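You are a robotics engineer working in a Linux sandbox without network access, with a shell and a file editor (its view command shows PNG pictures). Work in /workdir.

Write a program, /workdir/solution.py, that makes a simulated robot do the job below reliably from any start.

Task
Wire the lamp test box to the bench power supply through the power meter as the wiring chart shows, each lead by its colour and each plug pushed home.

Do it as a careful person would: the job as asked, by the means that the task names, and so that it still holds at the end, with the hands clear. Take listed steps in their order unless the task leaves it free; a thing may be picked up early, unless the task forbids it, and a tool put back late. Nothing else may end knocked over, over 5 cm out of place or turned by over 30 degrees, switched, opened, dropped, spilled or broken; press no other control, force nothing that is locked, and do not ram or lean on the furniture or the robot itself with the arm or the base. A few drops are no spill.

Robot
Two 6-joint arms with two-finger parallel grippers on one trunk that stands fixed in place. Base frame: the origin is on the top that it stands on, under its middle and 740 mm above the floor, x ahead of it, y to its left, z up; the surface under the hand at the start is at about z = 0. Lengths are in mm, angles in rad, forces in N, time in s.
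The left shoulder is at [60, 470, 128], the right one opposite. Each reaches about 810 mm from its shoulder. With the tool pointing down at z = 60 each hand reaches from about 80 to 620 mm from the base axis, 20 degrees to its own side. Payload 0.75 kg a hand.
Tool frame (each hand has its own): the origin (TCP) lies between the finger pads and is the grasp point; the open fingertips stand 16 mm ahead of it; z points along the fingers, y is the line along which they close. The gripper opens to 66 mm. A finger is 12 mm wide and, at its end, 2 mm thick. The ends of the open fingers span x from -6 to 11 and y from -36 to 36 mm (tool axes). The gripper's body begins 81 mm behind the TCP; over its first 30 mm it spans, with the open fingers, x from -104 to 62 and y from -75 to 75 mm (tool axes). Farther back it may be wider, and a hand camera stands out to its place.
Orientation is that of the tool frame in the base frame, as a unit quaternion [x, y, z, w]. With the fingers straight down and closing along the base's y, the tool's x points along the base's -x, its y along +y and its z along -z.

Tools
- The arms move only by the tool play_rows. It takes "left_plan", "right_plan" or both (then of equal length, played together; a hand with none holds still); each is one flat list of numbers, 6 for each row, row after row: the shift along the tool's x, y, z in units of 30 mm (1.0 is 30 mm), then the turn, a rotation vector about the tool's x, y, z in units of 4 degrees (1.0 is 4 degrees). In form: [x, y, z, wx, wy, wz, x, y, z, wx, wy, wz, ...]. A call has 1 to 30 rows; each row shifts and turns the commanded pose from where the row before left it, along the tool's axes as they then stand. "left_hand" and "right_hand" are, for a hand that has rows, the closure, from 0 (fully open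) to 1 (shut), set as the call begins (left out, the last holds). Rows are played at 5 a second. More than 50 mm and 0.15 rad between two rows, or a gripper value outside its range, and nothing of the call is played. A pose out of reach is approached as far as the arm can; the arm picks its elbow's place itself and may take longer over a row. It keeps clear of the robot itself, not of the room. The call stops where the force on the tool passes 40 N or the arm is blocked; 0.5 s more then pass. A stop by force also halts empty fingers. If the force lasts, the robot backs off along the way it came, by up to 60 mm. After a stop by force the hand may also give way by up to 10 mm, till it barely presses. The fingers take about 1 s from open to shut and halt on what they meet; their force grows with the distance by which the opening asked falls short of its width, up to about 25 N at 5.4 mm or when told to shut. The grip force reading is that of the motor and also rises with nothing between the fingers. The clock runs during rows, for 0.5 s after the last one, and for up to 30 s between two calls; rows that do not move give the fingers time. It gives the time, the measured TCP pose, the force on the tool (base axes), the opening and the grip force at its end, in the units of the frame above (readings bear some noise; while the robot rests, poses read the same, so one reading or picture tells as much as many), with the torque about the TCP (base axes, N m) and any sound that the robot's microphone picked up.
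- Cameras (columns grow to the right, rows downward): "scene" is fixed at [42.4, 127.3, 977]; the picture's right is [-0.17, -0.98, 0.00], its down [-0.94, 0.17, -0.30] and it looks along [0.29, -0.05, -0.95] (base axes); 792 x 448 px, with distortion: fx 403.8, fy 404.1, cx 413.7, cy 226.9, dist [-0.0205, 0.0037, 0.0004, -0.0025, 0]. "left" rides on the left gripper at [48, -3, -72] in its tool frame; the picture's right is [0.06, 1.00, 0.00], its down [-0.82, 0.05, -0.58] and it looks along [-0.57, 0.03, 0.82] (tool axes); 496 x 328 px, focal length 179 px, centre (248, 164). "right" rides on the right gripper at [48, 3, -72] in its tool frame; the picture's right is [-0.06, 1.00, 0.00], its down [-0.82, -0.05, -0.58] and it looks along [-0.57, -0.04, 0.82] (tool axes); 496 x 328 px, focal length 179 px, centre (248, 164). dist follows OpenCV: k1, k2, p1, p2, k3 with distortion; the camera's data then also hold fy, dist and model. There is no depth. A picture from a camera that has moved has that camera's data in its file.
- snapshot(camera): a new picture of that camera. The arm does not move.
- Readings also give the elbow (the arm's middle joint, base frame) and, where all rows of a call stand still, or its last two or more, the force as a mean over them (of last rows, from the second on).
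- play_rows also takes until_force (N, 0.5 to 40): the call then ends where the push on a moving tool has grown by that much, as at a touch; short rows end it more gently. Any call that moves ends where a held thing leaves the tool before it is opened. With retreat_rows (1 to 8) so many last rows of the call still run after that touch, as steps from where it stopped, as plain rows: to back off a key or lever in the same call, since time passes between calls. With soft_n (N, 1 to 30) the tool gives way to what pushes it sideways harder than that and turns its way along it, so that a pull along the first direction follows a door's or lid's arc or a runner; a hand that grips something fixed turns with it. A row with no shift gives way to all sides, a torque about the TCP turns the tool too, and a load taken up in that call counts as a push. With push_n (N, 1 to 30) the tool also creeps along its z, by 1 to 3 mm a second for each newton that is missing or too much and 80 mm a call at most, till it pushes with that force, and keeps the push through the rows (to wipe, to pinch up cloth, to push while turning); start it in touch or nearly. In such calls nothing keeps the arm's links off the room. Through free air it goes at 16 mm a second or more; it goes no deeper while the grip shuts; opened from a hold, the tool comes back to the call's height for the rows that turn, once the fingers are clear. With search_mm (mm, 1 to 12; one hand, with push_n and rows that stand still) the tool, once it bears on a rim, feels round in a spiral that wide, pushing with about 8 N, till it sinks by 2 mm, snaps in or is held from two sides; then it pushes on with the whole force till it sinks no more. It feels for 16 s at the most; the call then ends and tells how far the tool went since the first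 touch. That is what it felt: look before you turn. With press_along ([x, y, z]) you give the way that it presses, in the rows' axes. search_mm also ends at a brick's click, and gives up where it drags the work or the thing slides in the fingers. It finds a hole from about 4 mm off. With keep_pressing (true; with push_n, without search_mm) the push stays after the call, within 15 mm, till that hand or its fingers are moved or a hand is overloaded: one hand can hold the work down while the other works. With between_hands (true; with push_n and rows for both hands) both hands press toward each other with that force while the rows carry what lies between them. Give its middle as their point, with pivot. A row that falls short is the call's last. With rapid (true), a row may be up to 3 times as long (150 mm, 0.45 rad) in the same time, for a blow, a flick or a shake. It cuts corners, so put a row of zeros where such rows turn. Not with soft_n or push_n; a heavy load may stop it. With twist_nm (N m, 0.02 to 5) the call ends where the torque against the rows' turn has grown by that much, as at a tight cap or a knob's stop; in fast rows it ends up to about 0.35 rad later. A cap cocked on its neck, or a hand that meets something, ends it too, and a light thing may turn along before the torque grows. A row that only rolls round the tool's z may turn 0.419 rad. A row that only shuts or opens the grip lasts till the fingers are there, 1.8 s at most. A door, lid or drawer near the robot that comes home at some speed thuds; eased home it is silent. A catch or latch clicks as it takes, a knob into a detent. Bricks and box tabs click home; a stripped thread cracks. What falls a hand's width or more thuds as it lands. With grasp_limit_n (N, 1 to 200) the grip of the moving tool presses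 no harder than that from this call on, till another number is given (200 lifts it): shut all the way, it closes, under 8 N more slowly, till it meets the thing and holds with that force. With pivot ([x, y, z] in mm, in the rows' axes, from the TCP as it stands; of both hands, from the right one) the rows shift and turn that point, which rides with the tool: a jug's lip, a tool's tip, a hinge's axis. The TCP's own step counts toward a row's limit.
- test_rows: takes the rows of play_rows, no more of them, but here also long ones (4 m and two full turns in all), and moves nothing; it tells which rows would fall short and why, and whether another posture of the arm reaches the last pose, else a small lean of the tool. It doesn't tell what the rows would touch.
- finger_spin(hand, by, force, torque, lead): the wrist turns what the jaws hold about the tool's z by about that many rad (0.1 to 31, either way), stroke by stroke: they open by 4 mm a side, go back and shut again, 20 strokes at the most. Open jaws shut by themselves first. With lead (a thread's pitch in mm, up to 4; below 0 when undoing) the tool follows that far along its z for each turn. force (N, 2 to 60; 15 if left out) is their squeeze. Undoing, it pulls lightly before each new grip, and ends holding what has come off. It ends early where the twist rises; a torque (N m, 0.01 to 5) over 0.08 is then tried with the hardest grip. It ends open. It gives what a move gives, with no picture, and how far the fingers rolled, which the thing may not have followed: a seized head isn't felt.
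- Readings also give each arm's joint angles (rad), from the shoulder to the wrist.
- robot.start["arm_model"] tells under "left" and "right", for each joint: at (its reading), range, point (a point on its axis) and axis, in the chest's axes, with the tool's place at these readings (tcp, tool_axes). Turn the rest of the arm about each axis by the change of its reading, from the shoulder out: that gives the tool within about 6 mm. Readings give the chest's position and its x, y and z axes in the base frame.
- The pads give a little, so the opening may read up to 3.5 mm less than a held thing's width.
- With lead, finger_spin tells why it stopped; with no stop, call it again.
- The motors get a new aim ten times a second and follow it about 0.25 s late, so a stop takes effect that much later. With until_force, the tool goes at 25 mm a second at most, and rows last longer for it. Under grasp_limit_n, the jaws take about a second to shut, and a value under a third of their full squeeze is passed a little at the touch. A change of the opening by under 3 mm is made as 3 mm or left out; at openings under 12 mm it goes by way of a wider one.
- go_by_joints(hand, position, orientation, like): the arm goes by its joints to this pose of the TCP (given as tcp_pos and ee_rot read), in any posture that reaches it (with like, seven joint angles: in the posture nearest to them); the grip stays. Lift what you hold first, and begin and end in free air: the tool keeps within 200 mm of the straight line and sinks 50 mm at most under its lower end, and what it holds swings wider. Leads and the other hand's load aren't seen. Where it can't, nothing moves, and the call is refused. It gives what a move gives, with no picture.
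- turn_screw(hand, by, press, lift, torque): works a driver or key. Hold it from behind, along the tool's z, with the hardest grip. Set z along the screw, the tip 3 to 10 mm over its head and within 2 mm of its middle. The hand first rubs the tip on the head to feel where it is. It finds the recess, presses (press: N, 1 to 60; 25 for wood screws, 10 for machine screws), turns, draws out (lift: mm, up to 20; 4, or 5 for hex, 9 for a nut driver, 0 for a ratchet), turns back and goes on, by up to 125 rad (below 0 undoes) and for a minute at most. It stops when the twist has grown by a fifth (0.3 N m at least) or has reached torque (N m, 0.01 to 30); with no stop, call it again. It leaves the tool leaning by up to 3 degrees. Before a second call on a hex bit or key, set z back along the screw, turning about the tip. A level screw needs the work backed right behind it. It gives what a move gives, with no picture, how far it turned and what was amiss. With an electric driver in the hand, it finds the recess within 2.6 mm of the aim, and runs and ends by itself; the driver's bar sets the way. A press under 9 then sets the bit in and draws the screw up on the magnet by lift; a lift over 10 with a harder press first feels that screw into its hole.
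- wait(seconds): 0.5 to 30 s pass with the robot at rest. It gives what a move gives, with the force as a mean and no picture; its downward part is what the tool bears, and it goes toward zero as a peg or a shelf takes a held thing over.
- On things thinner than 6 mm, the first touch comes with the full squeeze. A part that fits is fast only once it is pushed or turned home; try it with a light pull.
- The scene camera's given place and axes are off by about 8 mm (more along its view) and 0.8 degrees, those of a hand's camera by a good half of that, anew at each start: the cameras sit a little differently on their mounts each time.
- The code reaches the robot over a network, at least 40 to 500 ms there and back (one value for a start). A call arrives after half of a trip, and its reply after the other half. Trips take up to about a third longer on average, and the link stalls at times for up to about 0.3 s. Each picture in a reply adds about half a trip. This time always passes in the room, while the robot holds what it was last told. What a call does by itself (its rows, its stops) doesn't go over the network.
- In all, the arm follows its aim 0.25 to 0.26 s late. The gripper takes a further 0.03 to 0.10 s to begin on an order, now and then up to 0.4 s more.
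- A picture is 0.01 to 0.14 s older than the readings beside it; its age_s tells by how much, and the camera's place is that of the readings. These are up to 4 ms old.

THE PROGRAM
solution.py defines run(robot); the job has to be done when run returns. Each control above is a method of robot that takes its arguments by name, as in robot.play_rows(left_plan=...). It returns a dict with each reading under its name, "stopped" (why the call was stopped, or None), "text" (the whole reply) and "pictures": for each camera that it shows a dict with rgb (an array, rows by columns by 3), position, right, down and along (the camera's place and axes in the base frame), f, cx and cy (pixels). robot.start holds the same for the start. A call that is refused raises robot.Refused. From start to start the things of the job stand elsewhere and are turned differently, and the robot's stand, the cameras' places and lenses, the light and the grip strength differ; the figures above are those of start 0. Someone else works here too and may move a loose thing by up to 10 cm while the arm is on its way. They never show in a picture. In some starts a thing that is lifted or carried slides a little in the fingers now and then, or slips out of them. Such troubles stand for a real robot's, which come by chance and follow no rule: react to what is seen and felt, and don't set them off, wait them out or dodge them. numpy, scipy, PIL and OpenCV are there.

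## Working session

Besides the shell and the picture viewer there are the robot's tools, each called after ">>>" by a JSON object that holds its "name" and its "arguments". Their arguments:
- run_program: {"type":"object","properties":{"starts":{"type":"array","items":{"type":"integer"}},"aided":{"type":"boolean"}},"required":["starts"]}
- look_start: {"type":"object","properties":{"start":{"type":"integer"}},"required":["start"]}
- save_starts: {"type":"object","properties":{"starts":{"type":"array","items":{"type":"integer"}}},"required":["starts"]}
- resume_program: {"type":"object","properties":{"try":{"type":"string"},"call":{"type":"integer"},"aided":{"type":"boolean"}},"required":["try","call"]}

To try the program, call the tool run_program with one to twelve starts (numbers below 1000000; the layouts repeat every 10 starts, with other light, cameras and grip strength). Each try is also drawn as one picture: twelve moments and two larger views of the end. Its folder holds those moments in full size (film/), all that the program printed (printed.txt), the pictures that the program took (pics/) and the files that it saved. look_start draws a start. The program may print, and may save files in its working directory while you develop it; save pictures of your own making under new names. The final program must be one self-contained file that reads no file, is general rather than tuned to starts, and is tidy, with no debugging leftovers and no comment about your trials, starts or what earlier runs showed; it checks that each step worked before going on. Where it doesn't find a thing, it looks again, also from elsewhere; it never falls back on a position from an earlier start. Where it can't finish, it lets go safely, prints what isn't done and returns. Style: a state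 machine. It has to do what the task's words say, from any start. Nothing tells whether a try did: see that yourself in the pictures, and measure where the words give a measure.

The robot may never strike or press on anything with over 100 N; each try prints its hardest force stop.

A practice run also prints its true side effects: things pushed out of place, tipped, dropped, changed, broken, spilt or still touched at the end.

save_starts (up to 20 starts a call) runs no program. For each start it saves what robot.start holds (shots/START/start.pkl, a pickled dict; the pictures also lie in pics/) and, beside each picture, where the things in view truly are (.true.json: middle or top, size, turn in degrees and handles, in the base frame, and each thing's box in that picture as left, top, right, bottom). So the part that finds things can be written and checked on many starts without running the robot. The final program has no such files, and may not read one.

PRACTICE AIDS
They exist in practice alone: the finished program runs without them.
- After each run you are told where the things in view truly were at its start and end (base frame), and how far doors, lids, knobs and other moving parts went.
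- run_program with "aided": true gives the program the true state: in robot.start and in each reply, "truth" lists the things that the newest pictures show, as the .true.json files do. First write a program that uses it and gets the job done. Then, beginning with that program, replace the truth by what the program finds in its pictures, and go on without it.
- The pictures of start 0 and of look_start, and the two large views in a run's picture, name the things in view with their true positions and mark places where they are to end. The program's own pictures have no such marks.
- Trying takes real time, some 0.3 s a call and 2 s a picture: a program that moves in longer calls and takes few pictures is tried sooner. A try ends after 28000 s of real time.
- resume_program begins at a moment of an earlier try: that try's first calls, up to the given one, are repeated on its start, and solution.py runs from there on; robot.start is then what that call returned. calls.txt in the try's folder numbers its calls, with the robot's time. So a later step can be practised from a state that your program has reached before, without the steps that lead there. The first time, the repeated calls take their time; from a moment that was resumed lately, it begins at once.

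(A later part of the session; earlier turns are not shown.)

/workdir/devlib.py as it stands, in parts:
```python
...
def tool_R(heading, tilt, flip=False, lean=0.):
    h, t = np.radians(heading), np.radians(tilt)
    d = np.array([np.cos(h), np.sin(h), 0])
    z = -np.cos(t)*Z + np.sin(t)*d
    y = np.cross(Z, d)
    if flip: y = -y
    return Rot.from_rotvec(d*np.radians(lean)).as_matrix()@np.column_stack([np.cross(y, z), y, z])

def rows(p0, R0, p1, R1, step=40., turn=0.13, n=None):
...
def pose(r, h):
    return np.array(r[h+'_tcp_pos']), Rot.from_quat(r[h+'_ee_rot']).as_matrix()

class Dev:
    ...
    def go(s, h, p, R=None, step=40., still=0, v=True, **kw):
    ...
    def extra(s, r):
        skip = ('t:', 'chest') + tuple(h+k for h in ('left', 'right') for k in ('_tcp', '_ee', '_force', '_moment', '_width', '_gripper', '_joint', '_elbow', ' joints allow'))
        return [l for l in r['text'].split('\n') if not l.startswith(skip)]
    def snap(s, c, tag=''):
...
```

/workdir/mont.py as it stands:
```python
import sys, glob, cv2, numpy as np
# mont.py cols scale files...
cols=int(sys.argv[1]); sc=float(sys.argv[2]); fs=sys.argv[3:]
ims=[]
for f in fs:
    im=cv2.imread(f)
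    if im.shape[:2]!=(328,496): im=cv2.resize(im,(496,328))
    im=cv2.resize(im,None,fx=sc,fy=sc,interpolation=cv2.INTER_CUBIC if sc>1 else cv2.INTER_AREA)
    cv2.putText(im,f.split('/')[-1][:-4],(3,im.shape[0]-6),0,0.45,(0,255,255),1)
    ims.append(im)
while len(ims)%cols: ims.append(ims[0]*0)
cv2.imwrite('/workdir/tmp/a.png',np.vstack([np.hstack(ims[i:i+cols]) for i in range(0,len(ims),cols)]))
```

```bash
cd /workdir; cut -c1-150 runs/004_start0/printed.txt | head -9; python3 mont.py 4 1 runs/004_start0/s0*.png
```

```text
go left [313.4 156.   25. ] err [ 3.7 -0.7  3.8] [-0.2 -0.7  0.3] F [0.9, -1.2, 2.9] w 30.0 0.1 t 38.5 None ['left_mean force: [0.77, -1.09, 2.79]', '
go left [313.4 156.   20. ] err [ 3.5 -0.6  4.2] [-0.1 -0.7  0.2] F [1.2, -1.2, 3.0] w 30.0 0.1 t 40.5 None ['left_mean force: [1.29, -1.35, 2.79]', '
go left [313.4 156.   16. ] err [ 3.7 -1.1  3.7] [-0.2 -0.8  0.2] F [0.9, -1.0, 5.6] w 30.0 0.1 t 41.9 None ['left_mean force: [0.89, -1.21, 4.07]', '
go left [313.4 156.   12. ] err [ 3.9 -1.   7.6] [-0.3 -0.8  0. ] F [-1.2, 3.1, 13.0] w 30.4 1.0 t 43.3 None ['left_mean force: [-0.84, 3.2, 12.29]', 
go left [313.4 156.    8. ] err [ 4.1 -0.9 11.5] [-0.6 -0.7  0.1] F [-4.0, 7.3, 22.1] w 30.8 2.0 t 44.7 None ['left_mean force: [-3.62, 7.24, 21.15]',
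go left [313.4 156.    4. ] err [ 4.6 -0.7 15.2] [-0.7 -0.8  0.1] F [-6.9, 12.2, 30.6] w 31.2 3.1 t 46.2 None ['left_mean force: [-6.29, 11.51, 30.21]
go left [313.4 156.    0. ] err [ 4.1 -0.7 19.5] [-0.8 -0.8  0.1] F [-3.0, 3.2, 4.0] w 30.0 0.3 t 47.5 stopped in row 3 (left hand): the force on the 
go left [313.4 156.   12. ] err [ 0.4  2.9 12. ] [-0.  -0.2 -0.3] F [-1.4, 1.2, -5.5] w 30.0 0.1 t 49.4 None ['left_mean force: [-0.46, 0.53, -4.22]',
go left [313.4 156.   12. ] err [ 1.2  2.1 13.9] [-0.2 -0.5 -0.2] F [1.8, -0.9, -0.3] w 10.5 24.7 t 51.6 None ['left_mean force: [0.78, -1.12, -1.16]'
```

View /workdir/tmp/a.png

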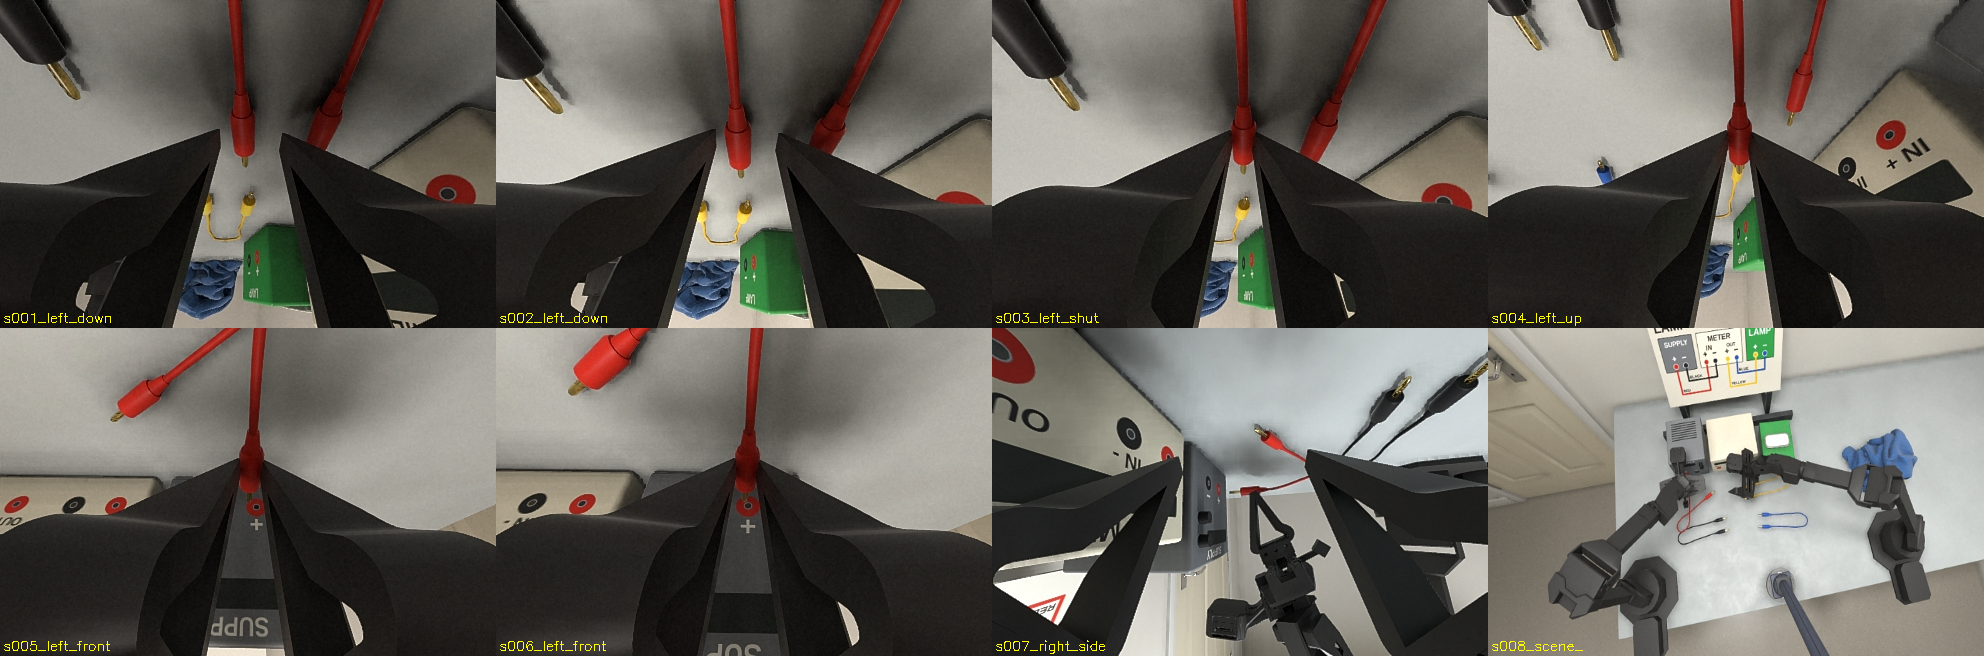

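```bash
cd /workdir; python3 -c "
import cv2,numpy as np
def c(f,x,y,w=80,h=100,s=6): return cv2.resize(cv2.imread(f)[y:y+h,x:x+w],None,fx=s,fy=s,interpolation=cv2.INTER_CUBIC)
r='runs/004_start0/'
cv2.imwrite('tmp/a.png',np.hstack([c(r+'s006_left_front.png',212,100),c(r+'s002_left_down.png',205,90),c(r+'s007_right_side.png',222,120)]))
"
```

```text
(no output)
```

View /workdir/tmp/a.png

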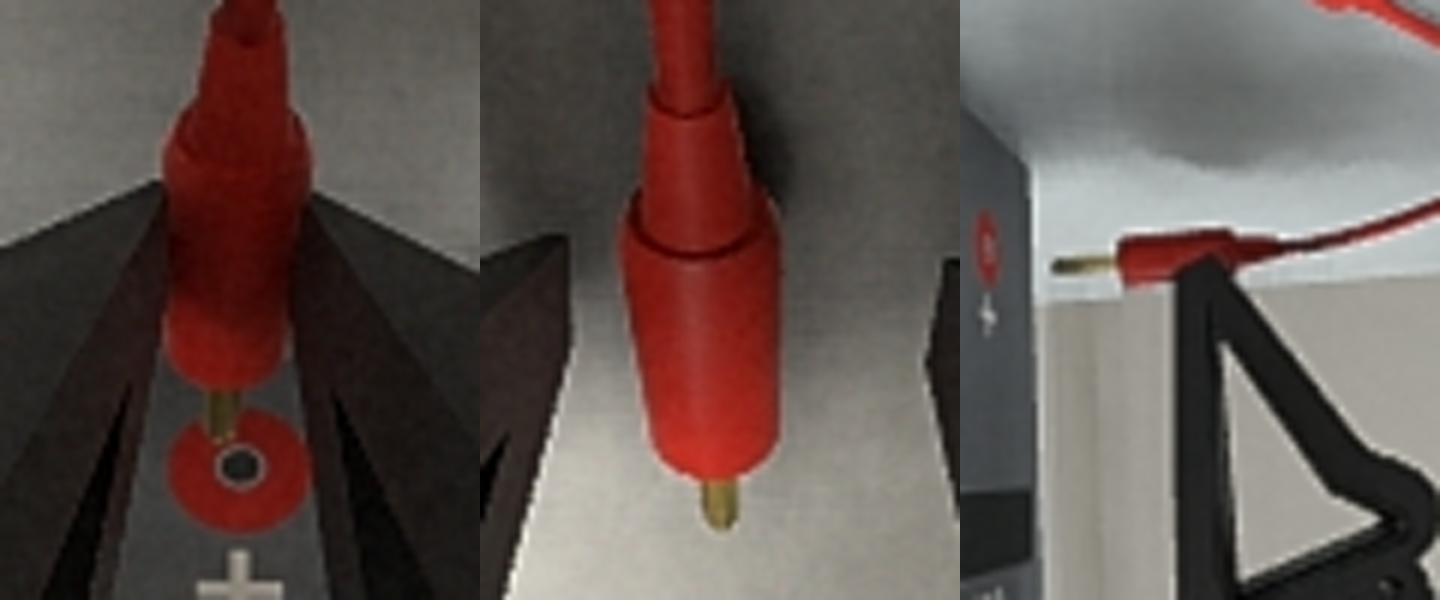

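```bash
cd /workdir; cat > an1.py <<'EOF'
import pickle,cv2,numpy as np
from scipy.optimize import least_squares
from scipy.spatial.transform import Rotation as Rot
np.set_printoptions(suppress=True,precision=2,linewidth=200)
def load(f):
    d=pickle.load(open(f,'rb')); p=d['pic']
    return p['rgb'],np.array(p['position']),np.column_stack([p['right'],p['down'],p['along']]),d
def proj(P,c,R):
    q=(P-c)@R; return np.stack([248+179.3*q[...,0]/q[...,2],164+179.3*q[...,1]/q[...,2]],-1)
def samp(im,uv): 
    return cv2.remap(im,uv[...,0].astype(np.float32),uv[...,1].astype(np.float32),cv2.INTER_CUBIC)
out=[]
for f,(x,y,yaw,w,h) in (('s002_left_near',(410,270,0,130,132)),('s004_left_near',(410,100,0,180,102)),('s008_left_near',(446-75*np.cos(.052),-70+75*.052,-3,120,95))):
    im,c,R,d=load(f'runs/003_start0/{f}.pkl')
    a=np.radians(yaw); left=np.array([-np.sin(a),np.cos(a),0])
    u,v=np.meshgrid(np.arange(110,-110,-1/3),np.arange(150,-15,-1/3))
    P=np.array([x,y,0])+u[...,None]*left+v[...,None]*[0,0,1]
    o=samp(im,proj(P,c,R)-.5)[:,:,::-1].copy()
    for yy in (-w/2,0,w/2): cv2.line(o,(int((110-yy)*3),0),(int((110-yy)*3),500),(0,255,255),1)
    for zz in (0,h): cv2.line(o,(0,int((150-zz)*3)),(660,int((150-zz)*3)),(0,255,255),1)
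    out.append(o)
cv2.imwrite('tmp/a.png',np.hstack(out))
EOF
python3 an1.py
```

```text
(no output)
```

View /workdir/tmp/a.png

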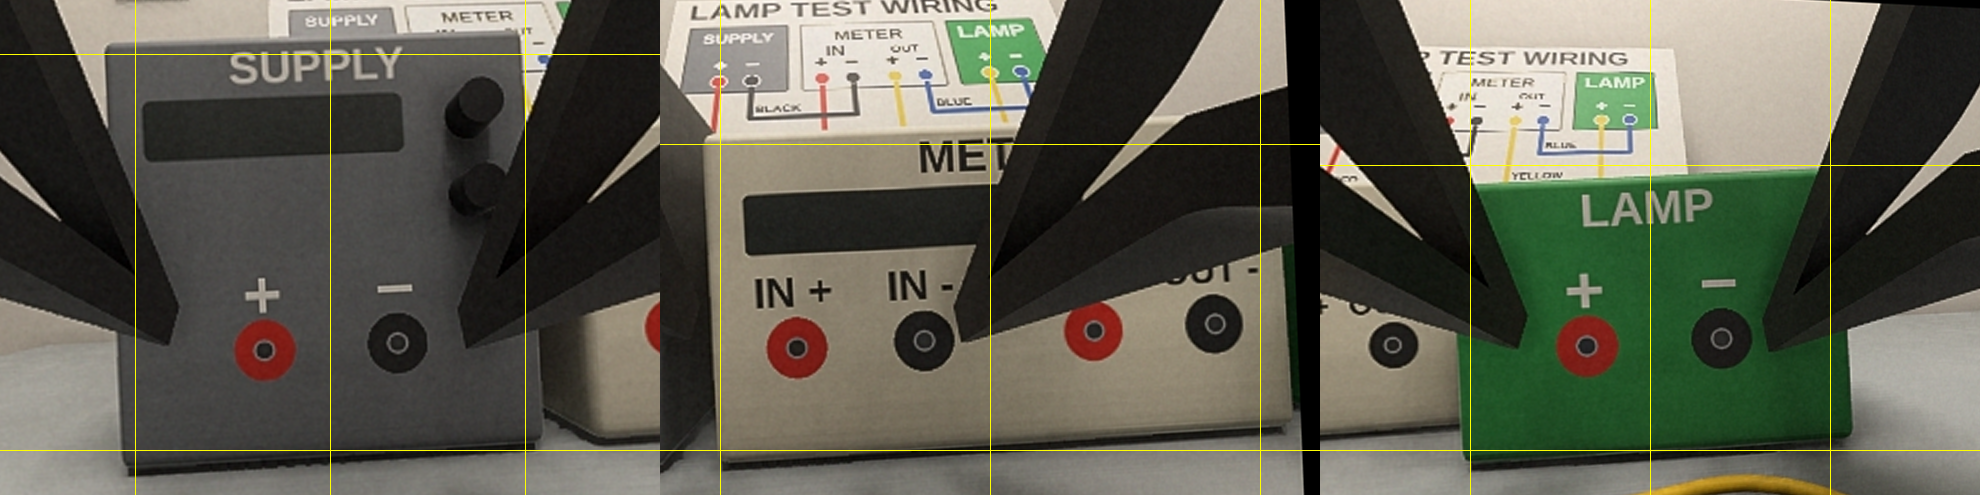

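```bash
cd /workdir; cat >> devlib.py <<'EOF'

_log = open('log.txt', 'a', buffering=1)
def log(*a): print(*a, file=_log)
def _rep(s, h, tag=''):
    r = s.r
    if 'commanded pose is now the measured' in r['text']: s.cmd[h] = pose(r, h)
    p, R = s.cmd[h]; pm, Rm = pose(r, h)
    log(tag, h[0], pm.round(1), 'err', (pm-p).round(1), np.degrees(Rot.from_matrix(Rm@R.T).as_rotvec()).round(1), 'F', r[h+'_force'], 'w', r[h+'_width'], 't', r['t'], [e for e in s.extra(r) if 'mean force' not in e and 'stops so far' not in e])
Dev.rep = _rep
def plug(d, col, near):
    c = [t for t in d.truth if t['name'] == col+' banana plug']
    t = min(c, key=lambda t: np.linalg.norm(np.array(t['centre'])-near))
    return np.array(t['centre']), t['yaw'], t['tilt']
def boxes(d): return [(t['name'][:5], t['centre'], t['yaw'], t['tilt']) for t in d.truth if t['name'] in ('lamp test box', 'power meter', 'bench power supply')]
def settle(d, h, p, R=None, tol=0.7, n=5, **kw):
    p = np.array(p, float)
    d.go(h, p + getattr(d, 'bias', 0), R, still=1, **kw)
    for i in range(n):
        e = p - pose(d.r, h)[0]
        if np.linalg.norm(e) < tol: break
        d.go(h, d.cmd[h][0] + e, still=1)
EOF
cat > solution.py <<'EOF'
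import sys; sys.path.insert(0, '/workdir')
from devlib import *
def run(robot):
    d = Dev(robot); h = 'left'
    R = tool_R(-78, 25)
    d.cmd['left'] = (np.array([313.4, 157.6, 41.3]), tool_R(-78, 20))
    d.cmd['right'] = (np.array([280, -250, 220.]), tool_R(0, 10))
    settle(d, h, [315, 156, 30], R, left_hand=0.65); d.snap(h, 'down')
    d.go(h, d.cmd[h][0] - [0, 0, 25], step=3, until_force=6.)
    d.go(h, d.cmd[h][0], still=1); d.snap(h, 'touch')
    d.go(h, d.cmd[h][0], still=4, left_hand=1.); d.snap(h, 'shut')
    log(plug(d, 'red', d.cmd[h][0]))
    d.go(h, d.cmd[h][0] + [0, 0, 50], still=1); d.snap(h, 'up')
    log(plug(d, 'red', d.cmd[h][0]))
    d.go(h, [345, 291, 55], tool_R(0, 25), step=25, still=1); d.snap(h, 'front')
    for i in range(3):
        c, yaw, tilt = plug(d, 'red', d.cmd[h][0]); log(c, yaw, tilt)
        settle(d, h, pose(d.r, h)[0] + np.array([410-27-6, 291, 36]) - c); d.snap(h, 'al')
    log(plug(d, 'red', d.cmd[h][0]))
    d.go('right', [350, 150, 75], tool_R(80, 45), step=40, still=2); d.snap('right', 'side')
    for i in range(16):
        d.go(h, d.cmd[h][0] + [2.5, 0, 0], still=1)
        if i % 2: 
            d.snap('right', 'side'); log(plug(d, 'red', d.cmd[h][0]), boxes(d))
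        if d.r['left_force'][0] < -28: break
    d.snap(h, 'in')
EOF
```

```text
(no output)
```

>>> {"name": "resume_program", "arguments": {"try": "003_start0", "call": 29, "aided": true}}

```text
start 0: the program ran to its end; ended at 104 s after 60 calls; force stops 0; side effects: rig red lead a is still touched; picture: runs/005_start0/film.png
truly, at the start (base frame, mm): red test lead middle [312.0, 253.0, 3.0]; red banana plug middle [315.0, 150.0, 6.0], turned 12.0 degrees; red banana plug middle [354.0, 159.0, 6.0], turned -165.0 degrees; black test lead middle [213.0, 285.0, 3.0]; black banana plug middle [201.0, 183.0, 6.0], turned -9.0 degrees; black banana plug middle [240.0, 186.0, 6.0], turned 2.0 degrees; yellow test lead middle [326.0, -42.0, 3.0]; yellow banana plug middle [297.0, 57.0, 6.0], turned 2.0 degrees; yellow banana plug middle [337.0, 60.0, 6.0], turned 4.0 degrees; blue test lead middle [194.0, -83.0, 3.0]; blue banana plug middle [189.0, 20.0, 6.0], turned 177.0 degrees; blue banana plug middle [229.0, 14.0, 6.0], turned 179.0 degrees; lamp test box middle [446.0, -70.0, 48.0], turned -93.0 degrees; bench power supply middle [479.0, 270.0, 66.0], turned -90.0 degrees; power meter middle [485.0, 100.0, 51.0], turned -90.0 degrees
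truly, at the end (base frame, mm): red test lead middle [291.0, 304.0, 5.0]; red banana plug middle [390.0, 292.0, 26.0], turned -21.0 degrees; red banana plug middle [335.0, 216.0, 6.0], turned -156.0 degrees; black test lead middle [213.0, 285.0, 3.0]; black banana plug middle [201.0, 183.0, 6.0], turned -9.0 degrees; black banana plug middle [240.0, 186.0, 6.0], turned -51.0 degrees; yellow test lead middle [326.0, -42.0, 3.0]; yellow banana plug middle [297.0, 57.0, 6.0], turned 2.0 degrees; yellow banana plug middle [337.0, 60.0, 6.0], turned 4.0 degrees; blue test lead middle [194.0, -83.0, 3.0]; blue banana plug middle [189.0, 20.0, 6.0], turned 177.0 degrees; blue banana plug middle [229.0, 14.0, 6.0], turned 179.0 degrees; bench power supply middle [480.0, 270.0, 66.0], turned -90.0 degrees; power meter middle [485.0, 100.0, 51.0], turned -90.0 degrees; lamp test box middle [446.0, -70.0, 48.0], turned -93.0 degrees
```

```bash
cd /workdir; cat runs/005_start0/log.txt; python3 mont.py 4 1 runs/005_start0/s0*.png
```

```text
go l [316.5 153.6  34.1] err [ 1.5 -2.4  4.1] [-0.1 -0.7  0. ] F [0.6, -1.6, 3.0] w 23.0 t 38.3 []
go l [315.1 156.6  29.9] err [ 1.6 -1.8  4. ] [-0.1 -0.6  0. ] F [-0.3, -0.9, 2.1] w 23.0 t 39.5 []
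go l [314.9 156.9  19.7] err [ 1.4 -1.5 18.8] [-0.2 -0.4 -0. ] F [-0.8, -1.5, 1.0] w 22.6 t 42.1 ["stopped in row 7 (left hand): the force on the tool changed by as much as was asked; the commanded pose now lies on the row's line, as far along as the tool got"]
go l [314.6 157.1  19.7] err [ 1.1 -1.3 18.8] [-0.2 -0.3 -0.1] F [2.2, -2.6, -0.5] w 23.0 t 43.3 []
go l [313.8 157.7  19.5] err [ 0.3 -0.7 18.6] [ 0.1 -0.2 -0.2] F [1.1, -1.3, -0.8] w 10.5 t 45.9 []
(array([315., 151.,   6.]), -13.0, 90)
go l [310.8 161.1  62.5] err [-2.7  2.7 11.6] [ 1.1  0.6 -0.5] F [-0.2, 0.6, -4.6] w 10.5 t 47.8 []
(array([312., 155.,  49.]), 96.0, 89)
go l [346.3 288.   73.1] err [ 1.3 -3.  18.1] [ 0.1  0.2 -0.7] F [3.8, -3.7, -1.7] w 10.5 t 51.5 []
[355. 290.  60.] 83.0 90
go l [366.4 291.8  68.3] err [-1.9  2.8 19.2] [0.3 0.2 0.2] F [-4.8, 3.0, -0.6] w 10.5 t 53.5 []
go l [372.7 286.5  53.6] err [ 2.5  0.3 23.7] [-0.3 -0.5  0.3] F [1.0, -1.5, 2.5] w 10.5 t 54.8 []
go l [369.4 289.5  48.5] err [ 3.6  0.8 23.1] [-0.2 -0.5  0.4] F [1.7, -1.7, 2.7] w 10.5 t 56.0 []
go l [368.5 288.4  48.1] err [ 3.8  0.2 22.1] [-0.3 -0.5  0.4] F [3.0, -1.3, 1.6] w 10.5 t 57.3 []
go l [368.2 288.5  47.9] err [ 3.7 -0.3 20.9] [-0.3 -0.5  0.4] F [2.9, -0.6, 0.2] w 10.5 t 58.5 []
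go l [367.5 289.2  47.4] err [ 2.9 -0.1 19.2] [-0.1 -0.3  0.6] F [3.7, -2.2, -1.2] w 10.5 t 59.8 []
[377. 291.  34.] 62.0 91
go l [363.7 291.8  62.8] err [-3.8  2.6 13.4] [0.8 0.7 0.3] F [-0.6, 0.4, -4.1] w 10.5 t 61.4 []
go l [368.1 288.4  55.6] err [-3.2  1.8 19.6] [ 0.4  0.2 -0. ] F [-4.5, 3.2, 0.1] w 10.5 t 62.7 []
go l [371.4 286.   53.2] err [ 0.7 -1.4 23.4] [-0.2 -0.5 -0.2] F [0.2, -0.6, 3.0] w 10.5 t 64.0 []
go l [369.  288.4  48.8] err [ 2.2 -2.2 22.8] [-0.2 -0.5 -0. ] F [1.3, -1.4, 2.0] w 10.5 t 65.2 []
go l [367.5 289.9  47.2] err [ 2.2 -1.5 20.6] [ 0.  -0.3  0. ] F [2.1, -3.5, 1.1] w 10.5 t 66.4 []
go l [367.1 290.2  47. ] err [ 1.8 -0.5 18.2] [-0.  -0.2  0.1] F [1.7, -2.2, -1.0] w 10.5 t 67.6 []
[376. 292.  34.] 68.0 91
go l [364.5 292.3  61.1] err [-3.6  3.1 12.1] [0.8 0.7 0.3] F [-1.4, 0.9, -4.6] w 10.5 t 69.4 []
go l [369.  288.6  54.6] err [-2.7  2.5 17.7] [ 0.5  0.3 -0. ] F [-4.5, 3.7, 0.3] w 10.5 t 70.6 []
go l [371.9 286.1  52.2] err [ 1.1 -0.6 20.9] [-0.1 -0.3  0.1] F [-1.2, 0.8, 3.5] w 10.5 t 71.8 []
go l [369.3 288.7  48.2] err [ 2.3 -1.1 20.1] [-0.  -0.3  0.2] F [3.7, -2.3, 1.0] w 10.5 t 73.0 []
go l [368.3 289.3  47.6] err [ 2.5 -1.  18.7] [ 0.1 -0.2  0.1] F [3.6, -2.8, -0.6] w 10.5 t 74.2 []
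go l [367.8 290.2  47.9] err [ 2.2 -0.  17.6] [ 0.2 -0.1  0.5] F [4.1, -3.8, -2.3] w 10.5 t 75.5 []
(array([377., 292.,  35.]), 76.0, 90)
go r [348.7 147.4  72.6] err [-1.3 -2.6 -2.4] [-0.8  0.3 -0.2] F [-6.5, -9.0, 0.0] w 65.9 t 79.5 []
go l [367.  290.8  47.4] err [-1.1  0.6 17.1] [0.2 0.2 0.2] F [-0.7, 0.8, -1.8] w 10.5 t 81.2 []
go l [367.8 292.   47.7] err [-2.8  1.8 17.4] [0.2 0.2 0.2] F [-4.7, 2.2, -0.5] w 10.5 t 82.4 []
(array([377., 294.,  35.]), 84.0, 90) [('bench', [479.0, 270.0, 66.0], -90.0, 0), ('power', [485.0, 100.0, 51.0], -90.0, 0), ('lamp ', [446.0, -70.0, 48.0], -93.0, 0)]
go l [370.  291.   49.1] err [-3.1  0.8 18.8] [0.2 0.2 0.2] F [-5.3, 3.2, -1.2] w 10.5 t 84.1 []
go l [372.4 291.6  48.6] err [-3.2  1.4 18.3] [0.2 0.2 0.2] F [-5.5, 2.4, -0.6] w 10.5 t 85.3 []
(array([382., 294.,  36.]), 79.0, 90) [('bench', [479.0, 270.0, 66.0], -90.0, 0), ('power', [485.0, 100.0, 51.0], -90.0, 0), ('lamp ', [446.0, -70.0, 48.0], -93.0, 0)]
go l [374.2 290.9  48.1] err [-3.9  0.7 17.8] [0.2 0.2 0. ] F [-6.8, 2.6, 0.5] w 10.5 t 87.0 []
go l [374.9 289.9  47.8] err [-5.7 -0.3 17.5] [ 0.1  0.3 -0.1] F [-10.8, 3.8, 3.8] w 10.5 t 88.2 []
(array([384., 292.,  35.]), 70.0, 90) [('bench', [479.0, 270.0, 66.0], -90.0, 0), ('power', [485.0, 100.0, 51.0], -90.0, 0), ('lamp ', [446.0, -70.0, 48.0], -93.0, 0)]
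go l [375.1 290.   46.2] err [-8.  -0.2 15.9] [ 0.4  0.6 -0.1] F [-11.8, 4.3, 2.9] w 10.5 t 89.9 []
go l [375.6 290.   45.1] err [-10.   -0.2  14.8] [ 0.4  0.9 -0.1] F [-14.2, 5.2, 1.8] w 10.5 t 91.2 []
(array([384., 292.,  33.]), -9.0, 95) [('bench', [479.0, 270.0, 66.0], -90.0, 0), ('power', [485.0, 100.0, 51.0], -90.0, 0), ('lamp ', [446.0, -70.0, 48.0], -93.0, 0)]
go l [378.7 289.8  45.2] err [-9.4 -0.4 14.9] [ 0.4  0.9 -0.1] F [-14.5, 4.6, 1.5] w 10.5 t 93.0 []
go l [379.1 289.6  44.2] err [-11.5  -0.6  13.9] [ 0.6  1.3 -0.2] F [-17.2, 5.7, 2.2] w 10.5 t 94.2 []
(array([387., 292.,  32.]), -27.0, 99) [('bench', [479.0, 270.0, 66.0], -90.0, 0), ('power', [485.0, 100.0, 51.0], -90.0, 0), ('lamp ', [446.0, -70.0, 48.0], -93.0, 0)]
go l [379.7 289.9  42.9] err [-13.4  -0.3  12.6] [ 0.7  1.6 -0.4] F [-18.8, 5.1, 2.1] w 10.5 t 95.9 []
go l [380.6 289.9  40.8] err [-15.   -0.3  10.5] [ 0.9  1.9 -0.4] F [-20.3, 5.8, 1.8] w 10.5 t 97.2 []
(array([388., 292.,  30.]), -27.0, 105) [('bench', [479.0, 270.0, 66.0], -90.0, 0), ('power', [485.0, 100.0, 51.0], -90.0, 0), ('lamp ', [446.0, -70.0, 48.0], -93.0, 0)]
go l [381.1 289.9  40. ] err [-17.   -0.3   9.7] [ 1.   2.2 -0.4] F [-22.1, 5.9, 2.1] w 10.5 t 98.9 []
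go l [382.1 289.7  38.2] err [-18.5  -0.5   7.9] [ 1.1  2.5 -0.3] F [-24.2, 6.8, 2.0] w 10.5 t 100.1 []
(array([388., 292.,  28.]), -23.0, 110) [('bench', [479.0, 270.0, 66.0], -90.0, 0), ('power', [485.0, 100.0, 51.0], -90.0, 0), ('lamp ', [446.0, -70.0, 48.0], -93.0, 0)]
go l [383.  289.7  37.4] err [-20.1  -0.5   7.1] [ 1.2  2.7 -0.3] F [-24.7, 5.9, 1.0] w 10.5 t 101.9 []
go l [384.5 289.9  36.7] err [-21.1  -0.3   6.4] [ 1.3  3.  -0.2] F [-26.2, 7.6, 1.7] w 10.9 t 103.1 []
(array([390., 292.,  26.]), -21.0, 113) [('bench', [480.0, 270.0, 66.0], -90.0, 0), ('power', [485.0, 100.0, 51.0], -90.0, 0), ('lamp ', [446.0, -70.0, 48.0], -93.0, 0)]
```

View /workdir/tmp/a.png

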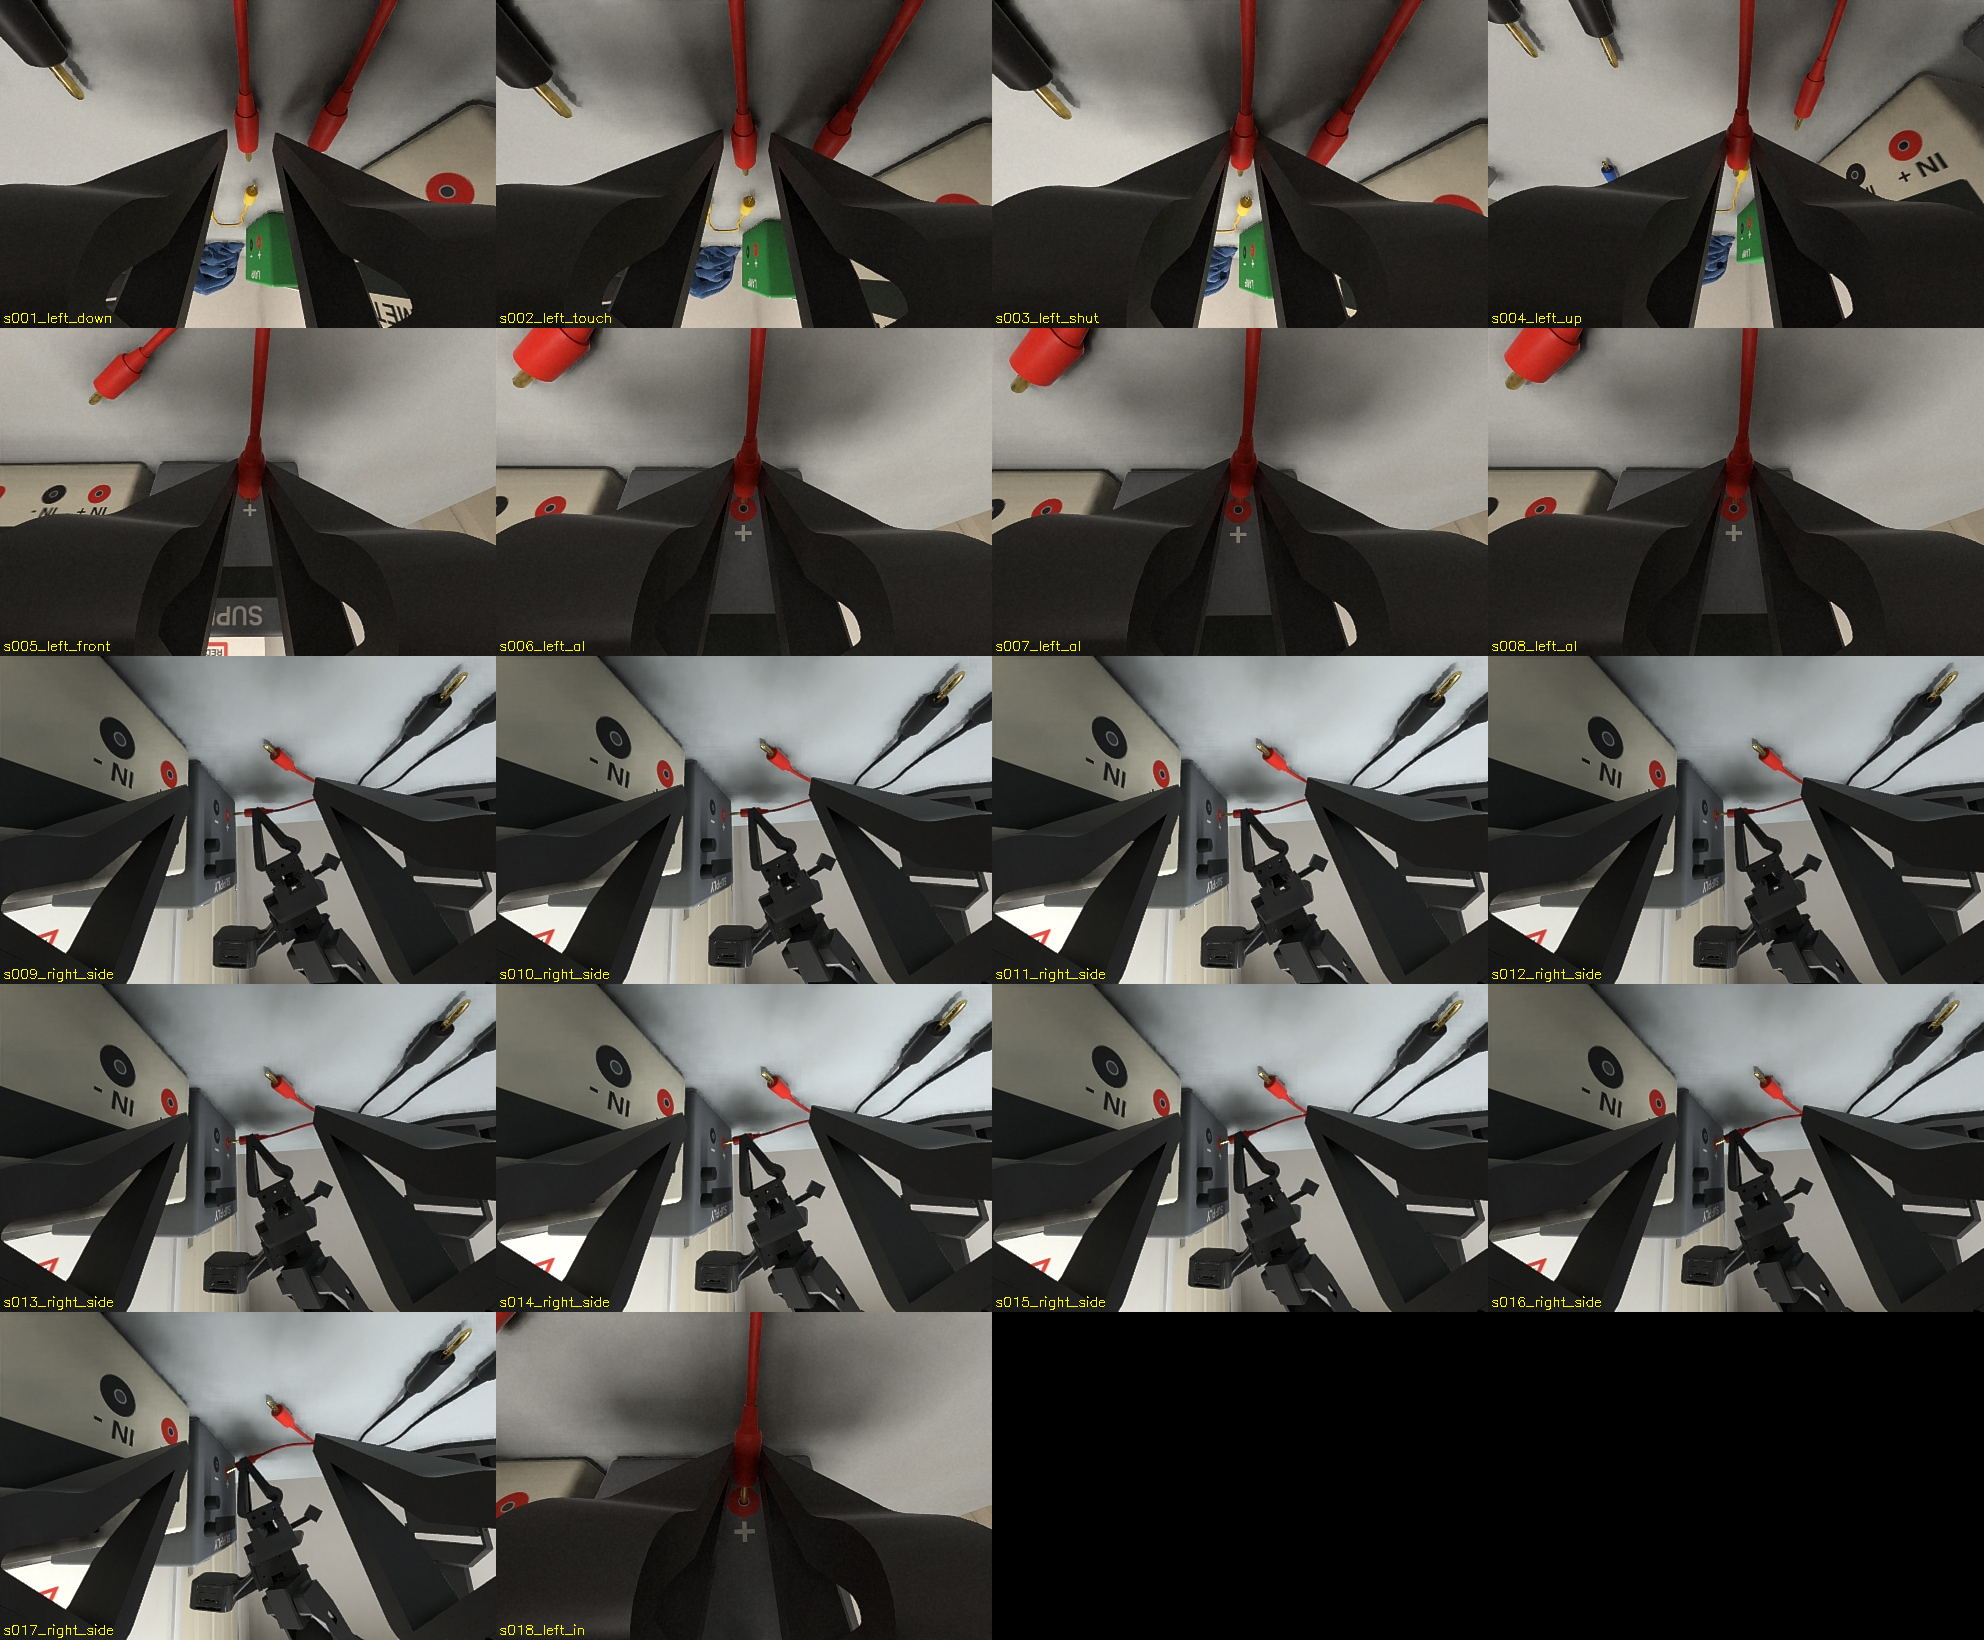

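```bash
cd /workdir
cat >> devlib.py <<'EOF'

def rz(a): c, s = np.cos(a), np.sin(a); return np.array([[c, -s, 0], [s, c, 0], [0, 0, 1.]])
def ry(a): c, s = np.cos(a), np.sin(a); return np.array([[c, 0, s], [0, 1., 0], [-s, 0, c]])
L1, A1, L2, L3 = np.hypot(300, 60), np.arctan2(60, 300), 300., 199.8
def fk(h, q):
    s = -1 if h == 'left' else 1
    sh = np.array([60, -470.*s, 128.])
    R1 = rz(s*q[0]); el = sh + R1@ry(q[1]+A1)@Z*L1
    R3 = R1@ry(q[1]+q[2]); wr = el + R3@Z*L2
    R4 = R3@rz(s*q[3]); R = R4@ry(q[4])@rz(s*q[5]); p = wr + R@Z*L3
    ax = np.array([s*Z, R1[:, 1], R1[:, 1], s*R3[:, 2], R4[:, 1], s*R[:, 2]])
    pts = np.array([sh, sh, el, wr, wr, wr])
    return p, R, np.vstack([np.cross(ax, p-pts).T, ax.T])
def ik(h, p, R):
    s = -1 if h == 'left' else 1
    w = p - R[:, 2]*L3 - np.array([60, -470.*s, 128.])
    az = np.arctan2(w[1], w[0]); r = np.hypot(w[0], w[1]); D = np.linalg.norm(w)
    c = (D*D-L1*L1-L2*L2)/(2*L1*L2)
    if abs(c) > 1: return None
    e = np.arccos(c)
    a = np.arctan2(r, w[2]) - np.arctan2(L2*np.sin(e), L1+L2*c)
    M = (rz(az)@ry(a+e)).T@R
    return np.array([s*az, a-A1, e+A1, s*np.arctan2(M[1, 2], M[0, 2]), np.arccos(M[2, 2]), s*np.arctan2(M[2, 1], -M[2, 0])])
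def joints(r, h): return np.delete(np.array(r[h+'_joint angles']), 2)
EOF
cat > solution.py <<'EOF'
import sys; sys.path.insert(0, '/workdir')
from devlib import *
def run(robot):
    d = Dev(robot); rng = np.random.default_rng(1); rec = []
    def both(tl, tr, still, tag):
        n = max(len(rows(*d.cmd['left'], *tl)), len(rows(*d.cmd['right'], *tr)))//6
        d.r = robot.play_rows(left_plan=rows(*d.cmd['left'], *tl, n=n)+[0.]*6*still, right_plan=rows(*d.cmd['right'], *tr, n=n)+[0.]*6*still)
        d.cmd = dict(left=tl, right=tr)
        rec.append((tag, dict(d.cmd), {k: v for k, v in d.r.items() if k not in ('pictures', 'truth')}))
    for yl, yr in ((320, -60), (150, -200), (240, 0)):
        bl, br = np.array([320., yl, 110]), np.array([320., yr, 110])
        both((bl+[-30, 0, 110], tool_R(0, 15)), (br+[-30, 0, 110], tool_R(0, 15)), 1, 'big')
        both((bl, tool_R(0, 25)), (br, tool_R(0, 25)), 1, 'big')
        ql, qr = ik('left', bl, tool_R(0, 25)), ik('right', br, tool_R(0, 25))
        for i in range(30):
            if i % 3 != 2:
                a = rng.uniform(-1, 1, 6)*[.03, .03, .03, .03, .03, .03]
            both(fk('left', ql+a)[:2], fk('right', qr+a)[:2], 1, 'rand' if i % 3 != 2 else 'same')
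    pickle.dump(rec, open('rec.pkl', 'wb'))
EOF
```

```text
(no output)
```

>>> {"name": "run_program", "arguments": {"starts": [0,7]}}

```text
start 0: the program ran to its end; ended at 123 s after 96 calls; force stops 0; side effects: none; picture: runs/006_start0/film.png
truly, at the start (base frame, mm): red test lead middle [312.0, 253.0, 3.0]; red banana plug middle [315.0, 150.0, 6.0], turned 12.0 degrees; red banana plug middle [354.0, 159.0, 6.0], turned -165.0 degrees; black test lead middle [213.0, 285.0, 3.0]; black banana plug middle [201.0, 183.0, 6.0], turned -9.0 degrees; black banana plug middle [240.0, 186.0, 6.0], turned 2.0 degrees; yellow test lead middle [326.0, -42.0, 3.0]; yellow banana plug middle [297.0, 57.0, 6.0], turned 2.0 degrees; yellow banana plug middle [337.0, 60.0, 6.0], turned 4.0 degrees; blue test lead middle [194.0, -83.0, 3.0]; blue banana plug middle [189.0, 20.0, 6.0], turned 177.0 degrees; blue banana plug middle [229.0, 14.0, 6.0], turned 179.0 degrees; lamp test box middle [446.0, -70.0, 48.0], turned -93.0 degrees; bench power supply middle [479.0, 270.0, 66.0], turned -90.0 degrees; power meter middle [485.0, 100.0, 51.0], turned -90.0 degrees
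truly, at the end (base frame, mm): red test lead middle [312.0, 253.0, 3.0]; red banana plug middle [315.0, 150.0, 6.0], turned 12.0 degrees; red banana plug middle [354.0, 159.0, 6.0], turned -165.0 degrees; black test lead middle [213.0, 285.0, 3.0]; black banana plug middle [201.0, 183.0, 6.0], turned -9.0 degrees; black banana plug middle [240.0, 186.0, 6.0], turned 2.0 degrees; yellow test lead middle [326.0, -42.0, 3.0]; yellow banana plug middle [297.0, 57.0, 6.0], turned 2.0 degrees; yellow banana plug middle [337.0, 60.0, 6.0], turned 4.0 degrees; blue test lead middle [194.0, -83.0, 3.0]; blue banana plug middle [189.0, 20.0, 6.0], turned 177.0 degrees; blue banana plug middle [229.0, 14.0, 6.0], turned 179.0 degrees; lamp test box middle [446.0, -70.0, 48.0], turned -93.0 degrees; bench power supply middle [479.0, 270.0, 66.0], turned -90.0 degrees; power meter middle [485.0, 100.0, 51.0], turned -90.0 degrees

start 7: the program ran to its end; ended at 115 s after 96 calls; force stops 0; side effects: none; picture: runs/006_start7/film.png
truly, at the start (base frame, mm): red test lead middle [346.0, 377.0, 3.0]; red banana plug middle [312.0, 280.0, 6.0], turned -9.0 degrees; red banana plug middle [351.0, 274.0, 6.0], turned 173.0 degrees; black test lead middle [261.0, 243.0, 3.0]; black banana plug middle [194.0, 165.0, 6.0], turned -39.0 degrees; black banana plug middle [228.0, 145.0, 6.0], turned -32.0 degrees; yellow test lead middle [319.0, 26.0, 3.0]; yellow banana plug middle [331.0, 129.0, 6.0], turned -21.0 degrees; yellow banana plug middle [369.0, 116.0, 6.0], turned -19.0 degrees; blue test lead middle [205.0, -100.0, 3.0]; blue banana plug middle [195.0, 3.0, 6.0], turned 179.0 degrees; blue banana plug middle [235.0, -1.0, 6.0], turned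 -178.0 degrees; bench power supply middle [479.0, 270.0, 66.0], turned -90.0 degrees; lamp test box middle [485.0, -65.0, 48.0], turned -90.0 degrees; power meter middle [485.0, 100.0, 51.0], turned -90.0 degrees
truly, at the end (base frame, mm): red test lead middle [346.0, 377.0, 3.0]; red banana plug middle [312.0, 280.0, 6.0], turned -9.0 degrees; red banana plug middle [351.0, 274.0, 6.0], turned 173.0 degrees; black test lead middle [261.0, 243.0, 3.0]; black banana plug middle [194.0, 165.0, 6.0], turned -39.0 degrees; black banana plug middle [228.0, 145.0, 6.0], turned -32.0 degrees; yellow test lead middle [319.0, 26.0, 3.0]; yellow banana plug middle [331.0, 129.0, 6.0], turned -21.0 degrees; yellow banana plug middle [369.0, 116.0, 6.0], turned -19.0 degrees; blue test lead middle [205.0, -100.0, 3.0]; blue banana plug middle [195.0, 3.0, 6.0], turned 179.0 degrees; blue banana plug middle [235.0, -1.0, 6.0], turned -178.0 degrees; bench power supply middle [479.0, 270.0, 66.0], turned -90.0 degrees; lamp test box middle [485.0, -65.0, 48.0], turned -90.0 degrees; power meter middle [485.0, 100.0, 51.0], turned -90.0 degrees
```

```bash
cd /workdir/tmp; cat > ../an2.py <<'EOF'
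import sys; sys.path.insert(0,'/workdir')
from devlib import *
np.set_printoptions(precision=2)
def plot(panels,f,cols=6,S=300):
    ims=[]
    for title,x,y,c in panels:
        im=np.full((S,S,3),255,np.uint8); mx=max(np.abs(x).max(),1e-9); my=np.abs(y).max()
        cv2.line(im,(0,S//2),(S,S//2),(200,200,200)); cv2.line(im,(S//2,0),(S//2,S),(200,200,200))
        for a,b,k in zip(x,y,c): cv2.circle(im,(int(S/2+a/mx*S*.47),int(S/2-b/my*S*.47)),2,[(255,0,0),(0,150,0),(0,0,255)][k],-1)
        cv2.putText(im,f'{title} x{mx:.1f} y{my:.2f}',(3,14),0,.45,(0,0,0)); cv2.rectangle(im,(0,0),(S-1,S-1),(0,0,0)); ims.append(im)
    cv2.imwrite(f,np.vstack([np.hstack(ims[i:i+cols]) for i in range(0,len(ims),cols)]))
pan=[]
for run in ('006_start0','006_start7'):
    rec=pickle.load(open(f'/workdir/runs/{run}/rec.pkl','rb'))
    for h in ('left','right'):
        E=[];T=[];Q=[];D=[];C=[]
        for i,(tag,cmd,r) in enumerate(rec):
            qc=ik(h,*cmd[h]); q=joints(r,h); p,R,J=fk(h,q)
            D.append(p-pose(r,h)[0]); J[:3]/=1000
            F=r.get(h+'_mean force',r[h+'_force'])
            E.append((qc-q)*1000); T.append(-J.T@np.r_[F,r[h+'_moment']]); Q.append(q*1000); C.append(i//32)
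        E,T,Q=map(np.array,(E,T,Q))
        print(run,h,'fk',np.mean(D,0),np.std(D,0),'K',np.array([np.polyfit(E[:,j],T[:,j],1)*[1000,1] for j in range(6)]).T)
        dq=np.diff(Q,axis=0)
        for j in range(6): pan.append((f'{h[0]}{j}',np.clip(dq[:,j],-50,50),E[1:,j],C[1:]))
plot(pan,'/workdir/tmp/a.png')
EOF
python3 ../an2.py
```

```text
006_start0 left fk [ 0.25 -0.31 -0.08] [0.23 0.27 0.29] K [[ 20.41  45.46 161.74   8.9    1.72   2.78]
 [ -0.06   0.05  -0.47  -0.03   0.18  -0.01]]
006_start0 right fk [ 0.04  0.44 -0.33] [0.29 0.23 0.37] K [[ 43.13  45.81 140.1   12.18  30.95   9.34]
 [ -0.04  -0.02   0.66  -0.02   0.24   0.04]]
006_start7 left fk [ 0.21 -0.32 -0.1 ] [0.24 0.26 0.26] K [[ 20.11  41.28 154.79   5.84  24.19   5.71]
 [ -0.08   0.06   0.08  -0.07   0.22   0.01]]
006_start7 right fk [ 0.11  0.4  -0.19] [0.28 0.29 0.34] K [[ 20.13  41.86 148.    -6.    11.69   7.01]
 [ -0.1   -0.12   0.58  -0.01   0.22   0.01]]
```

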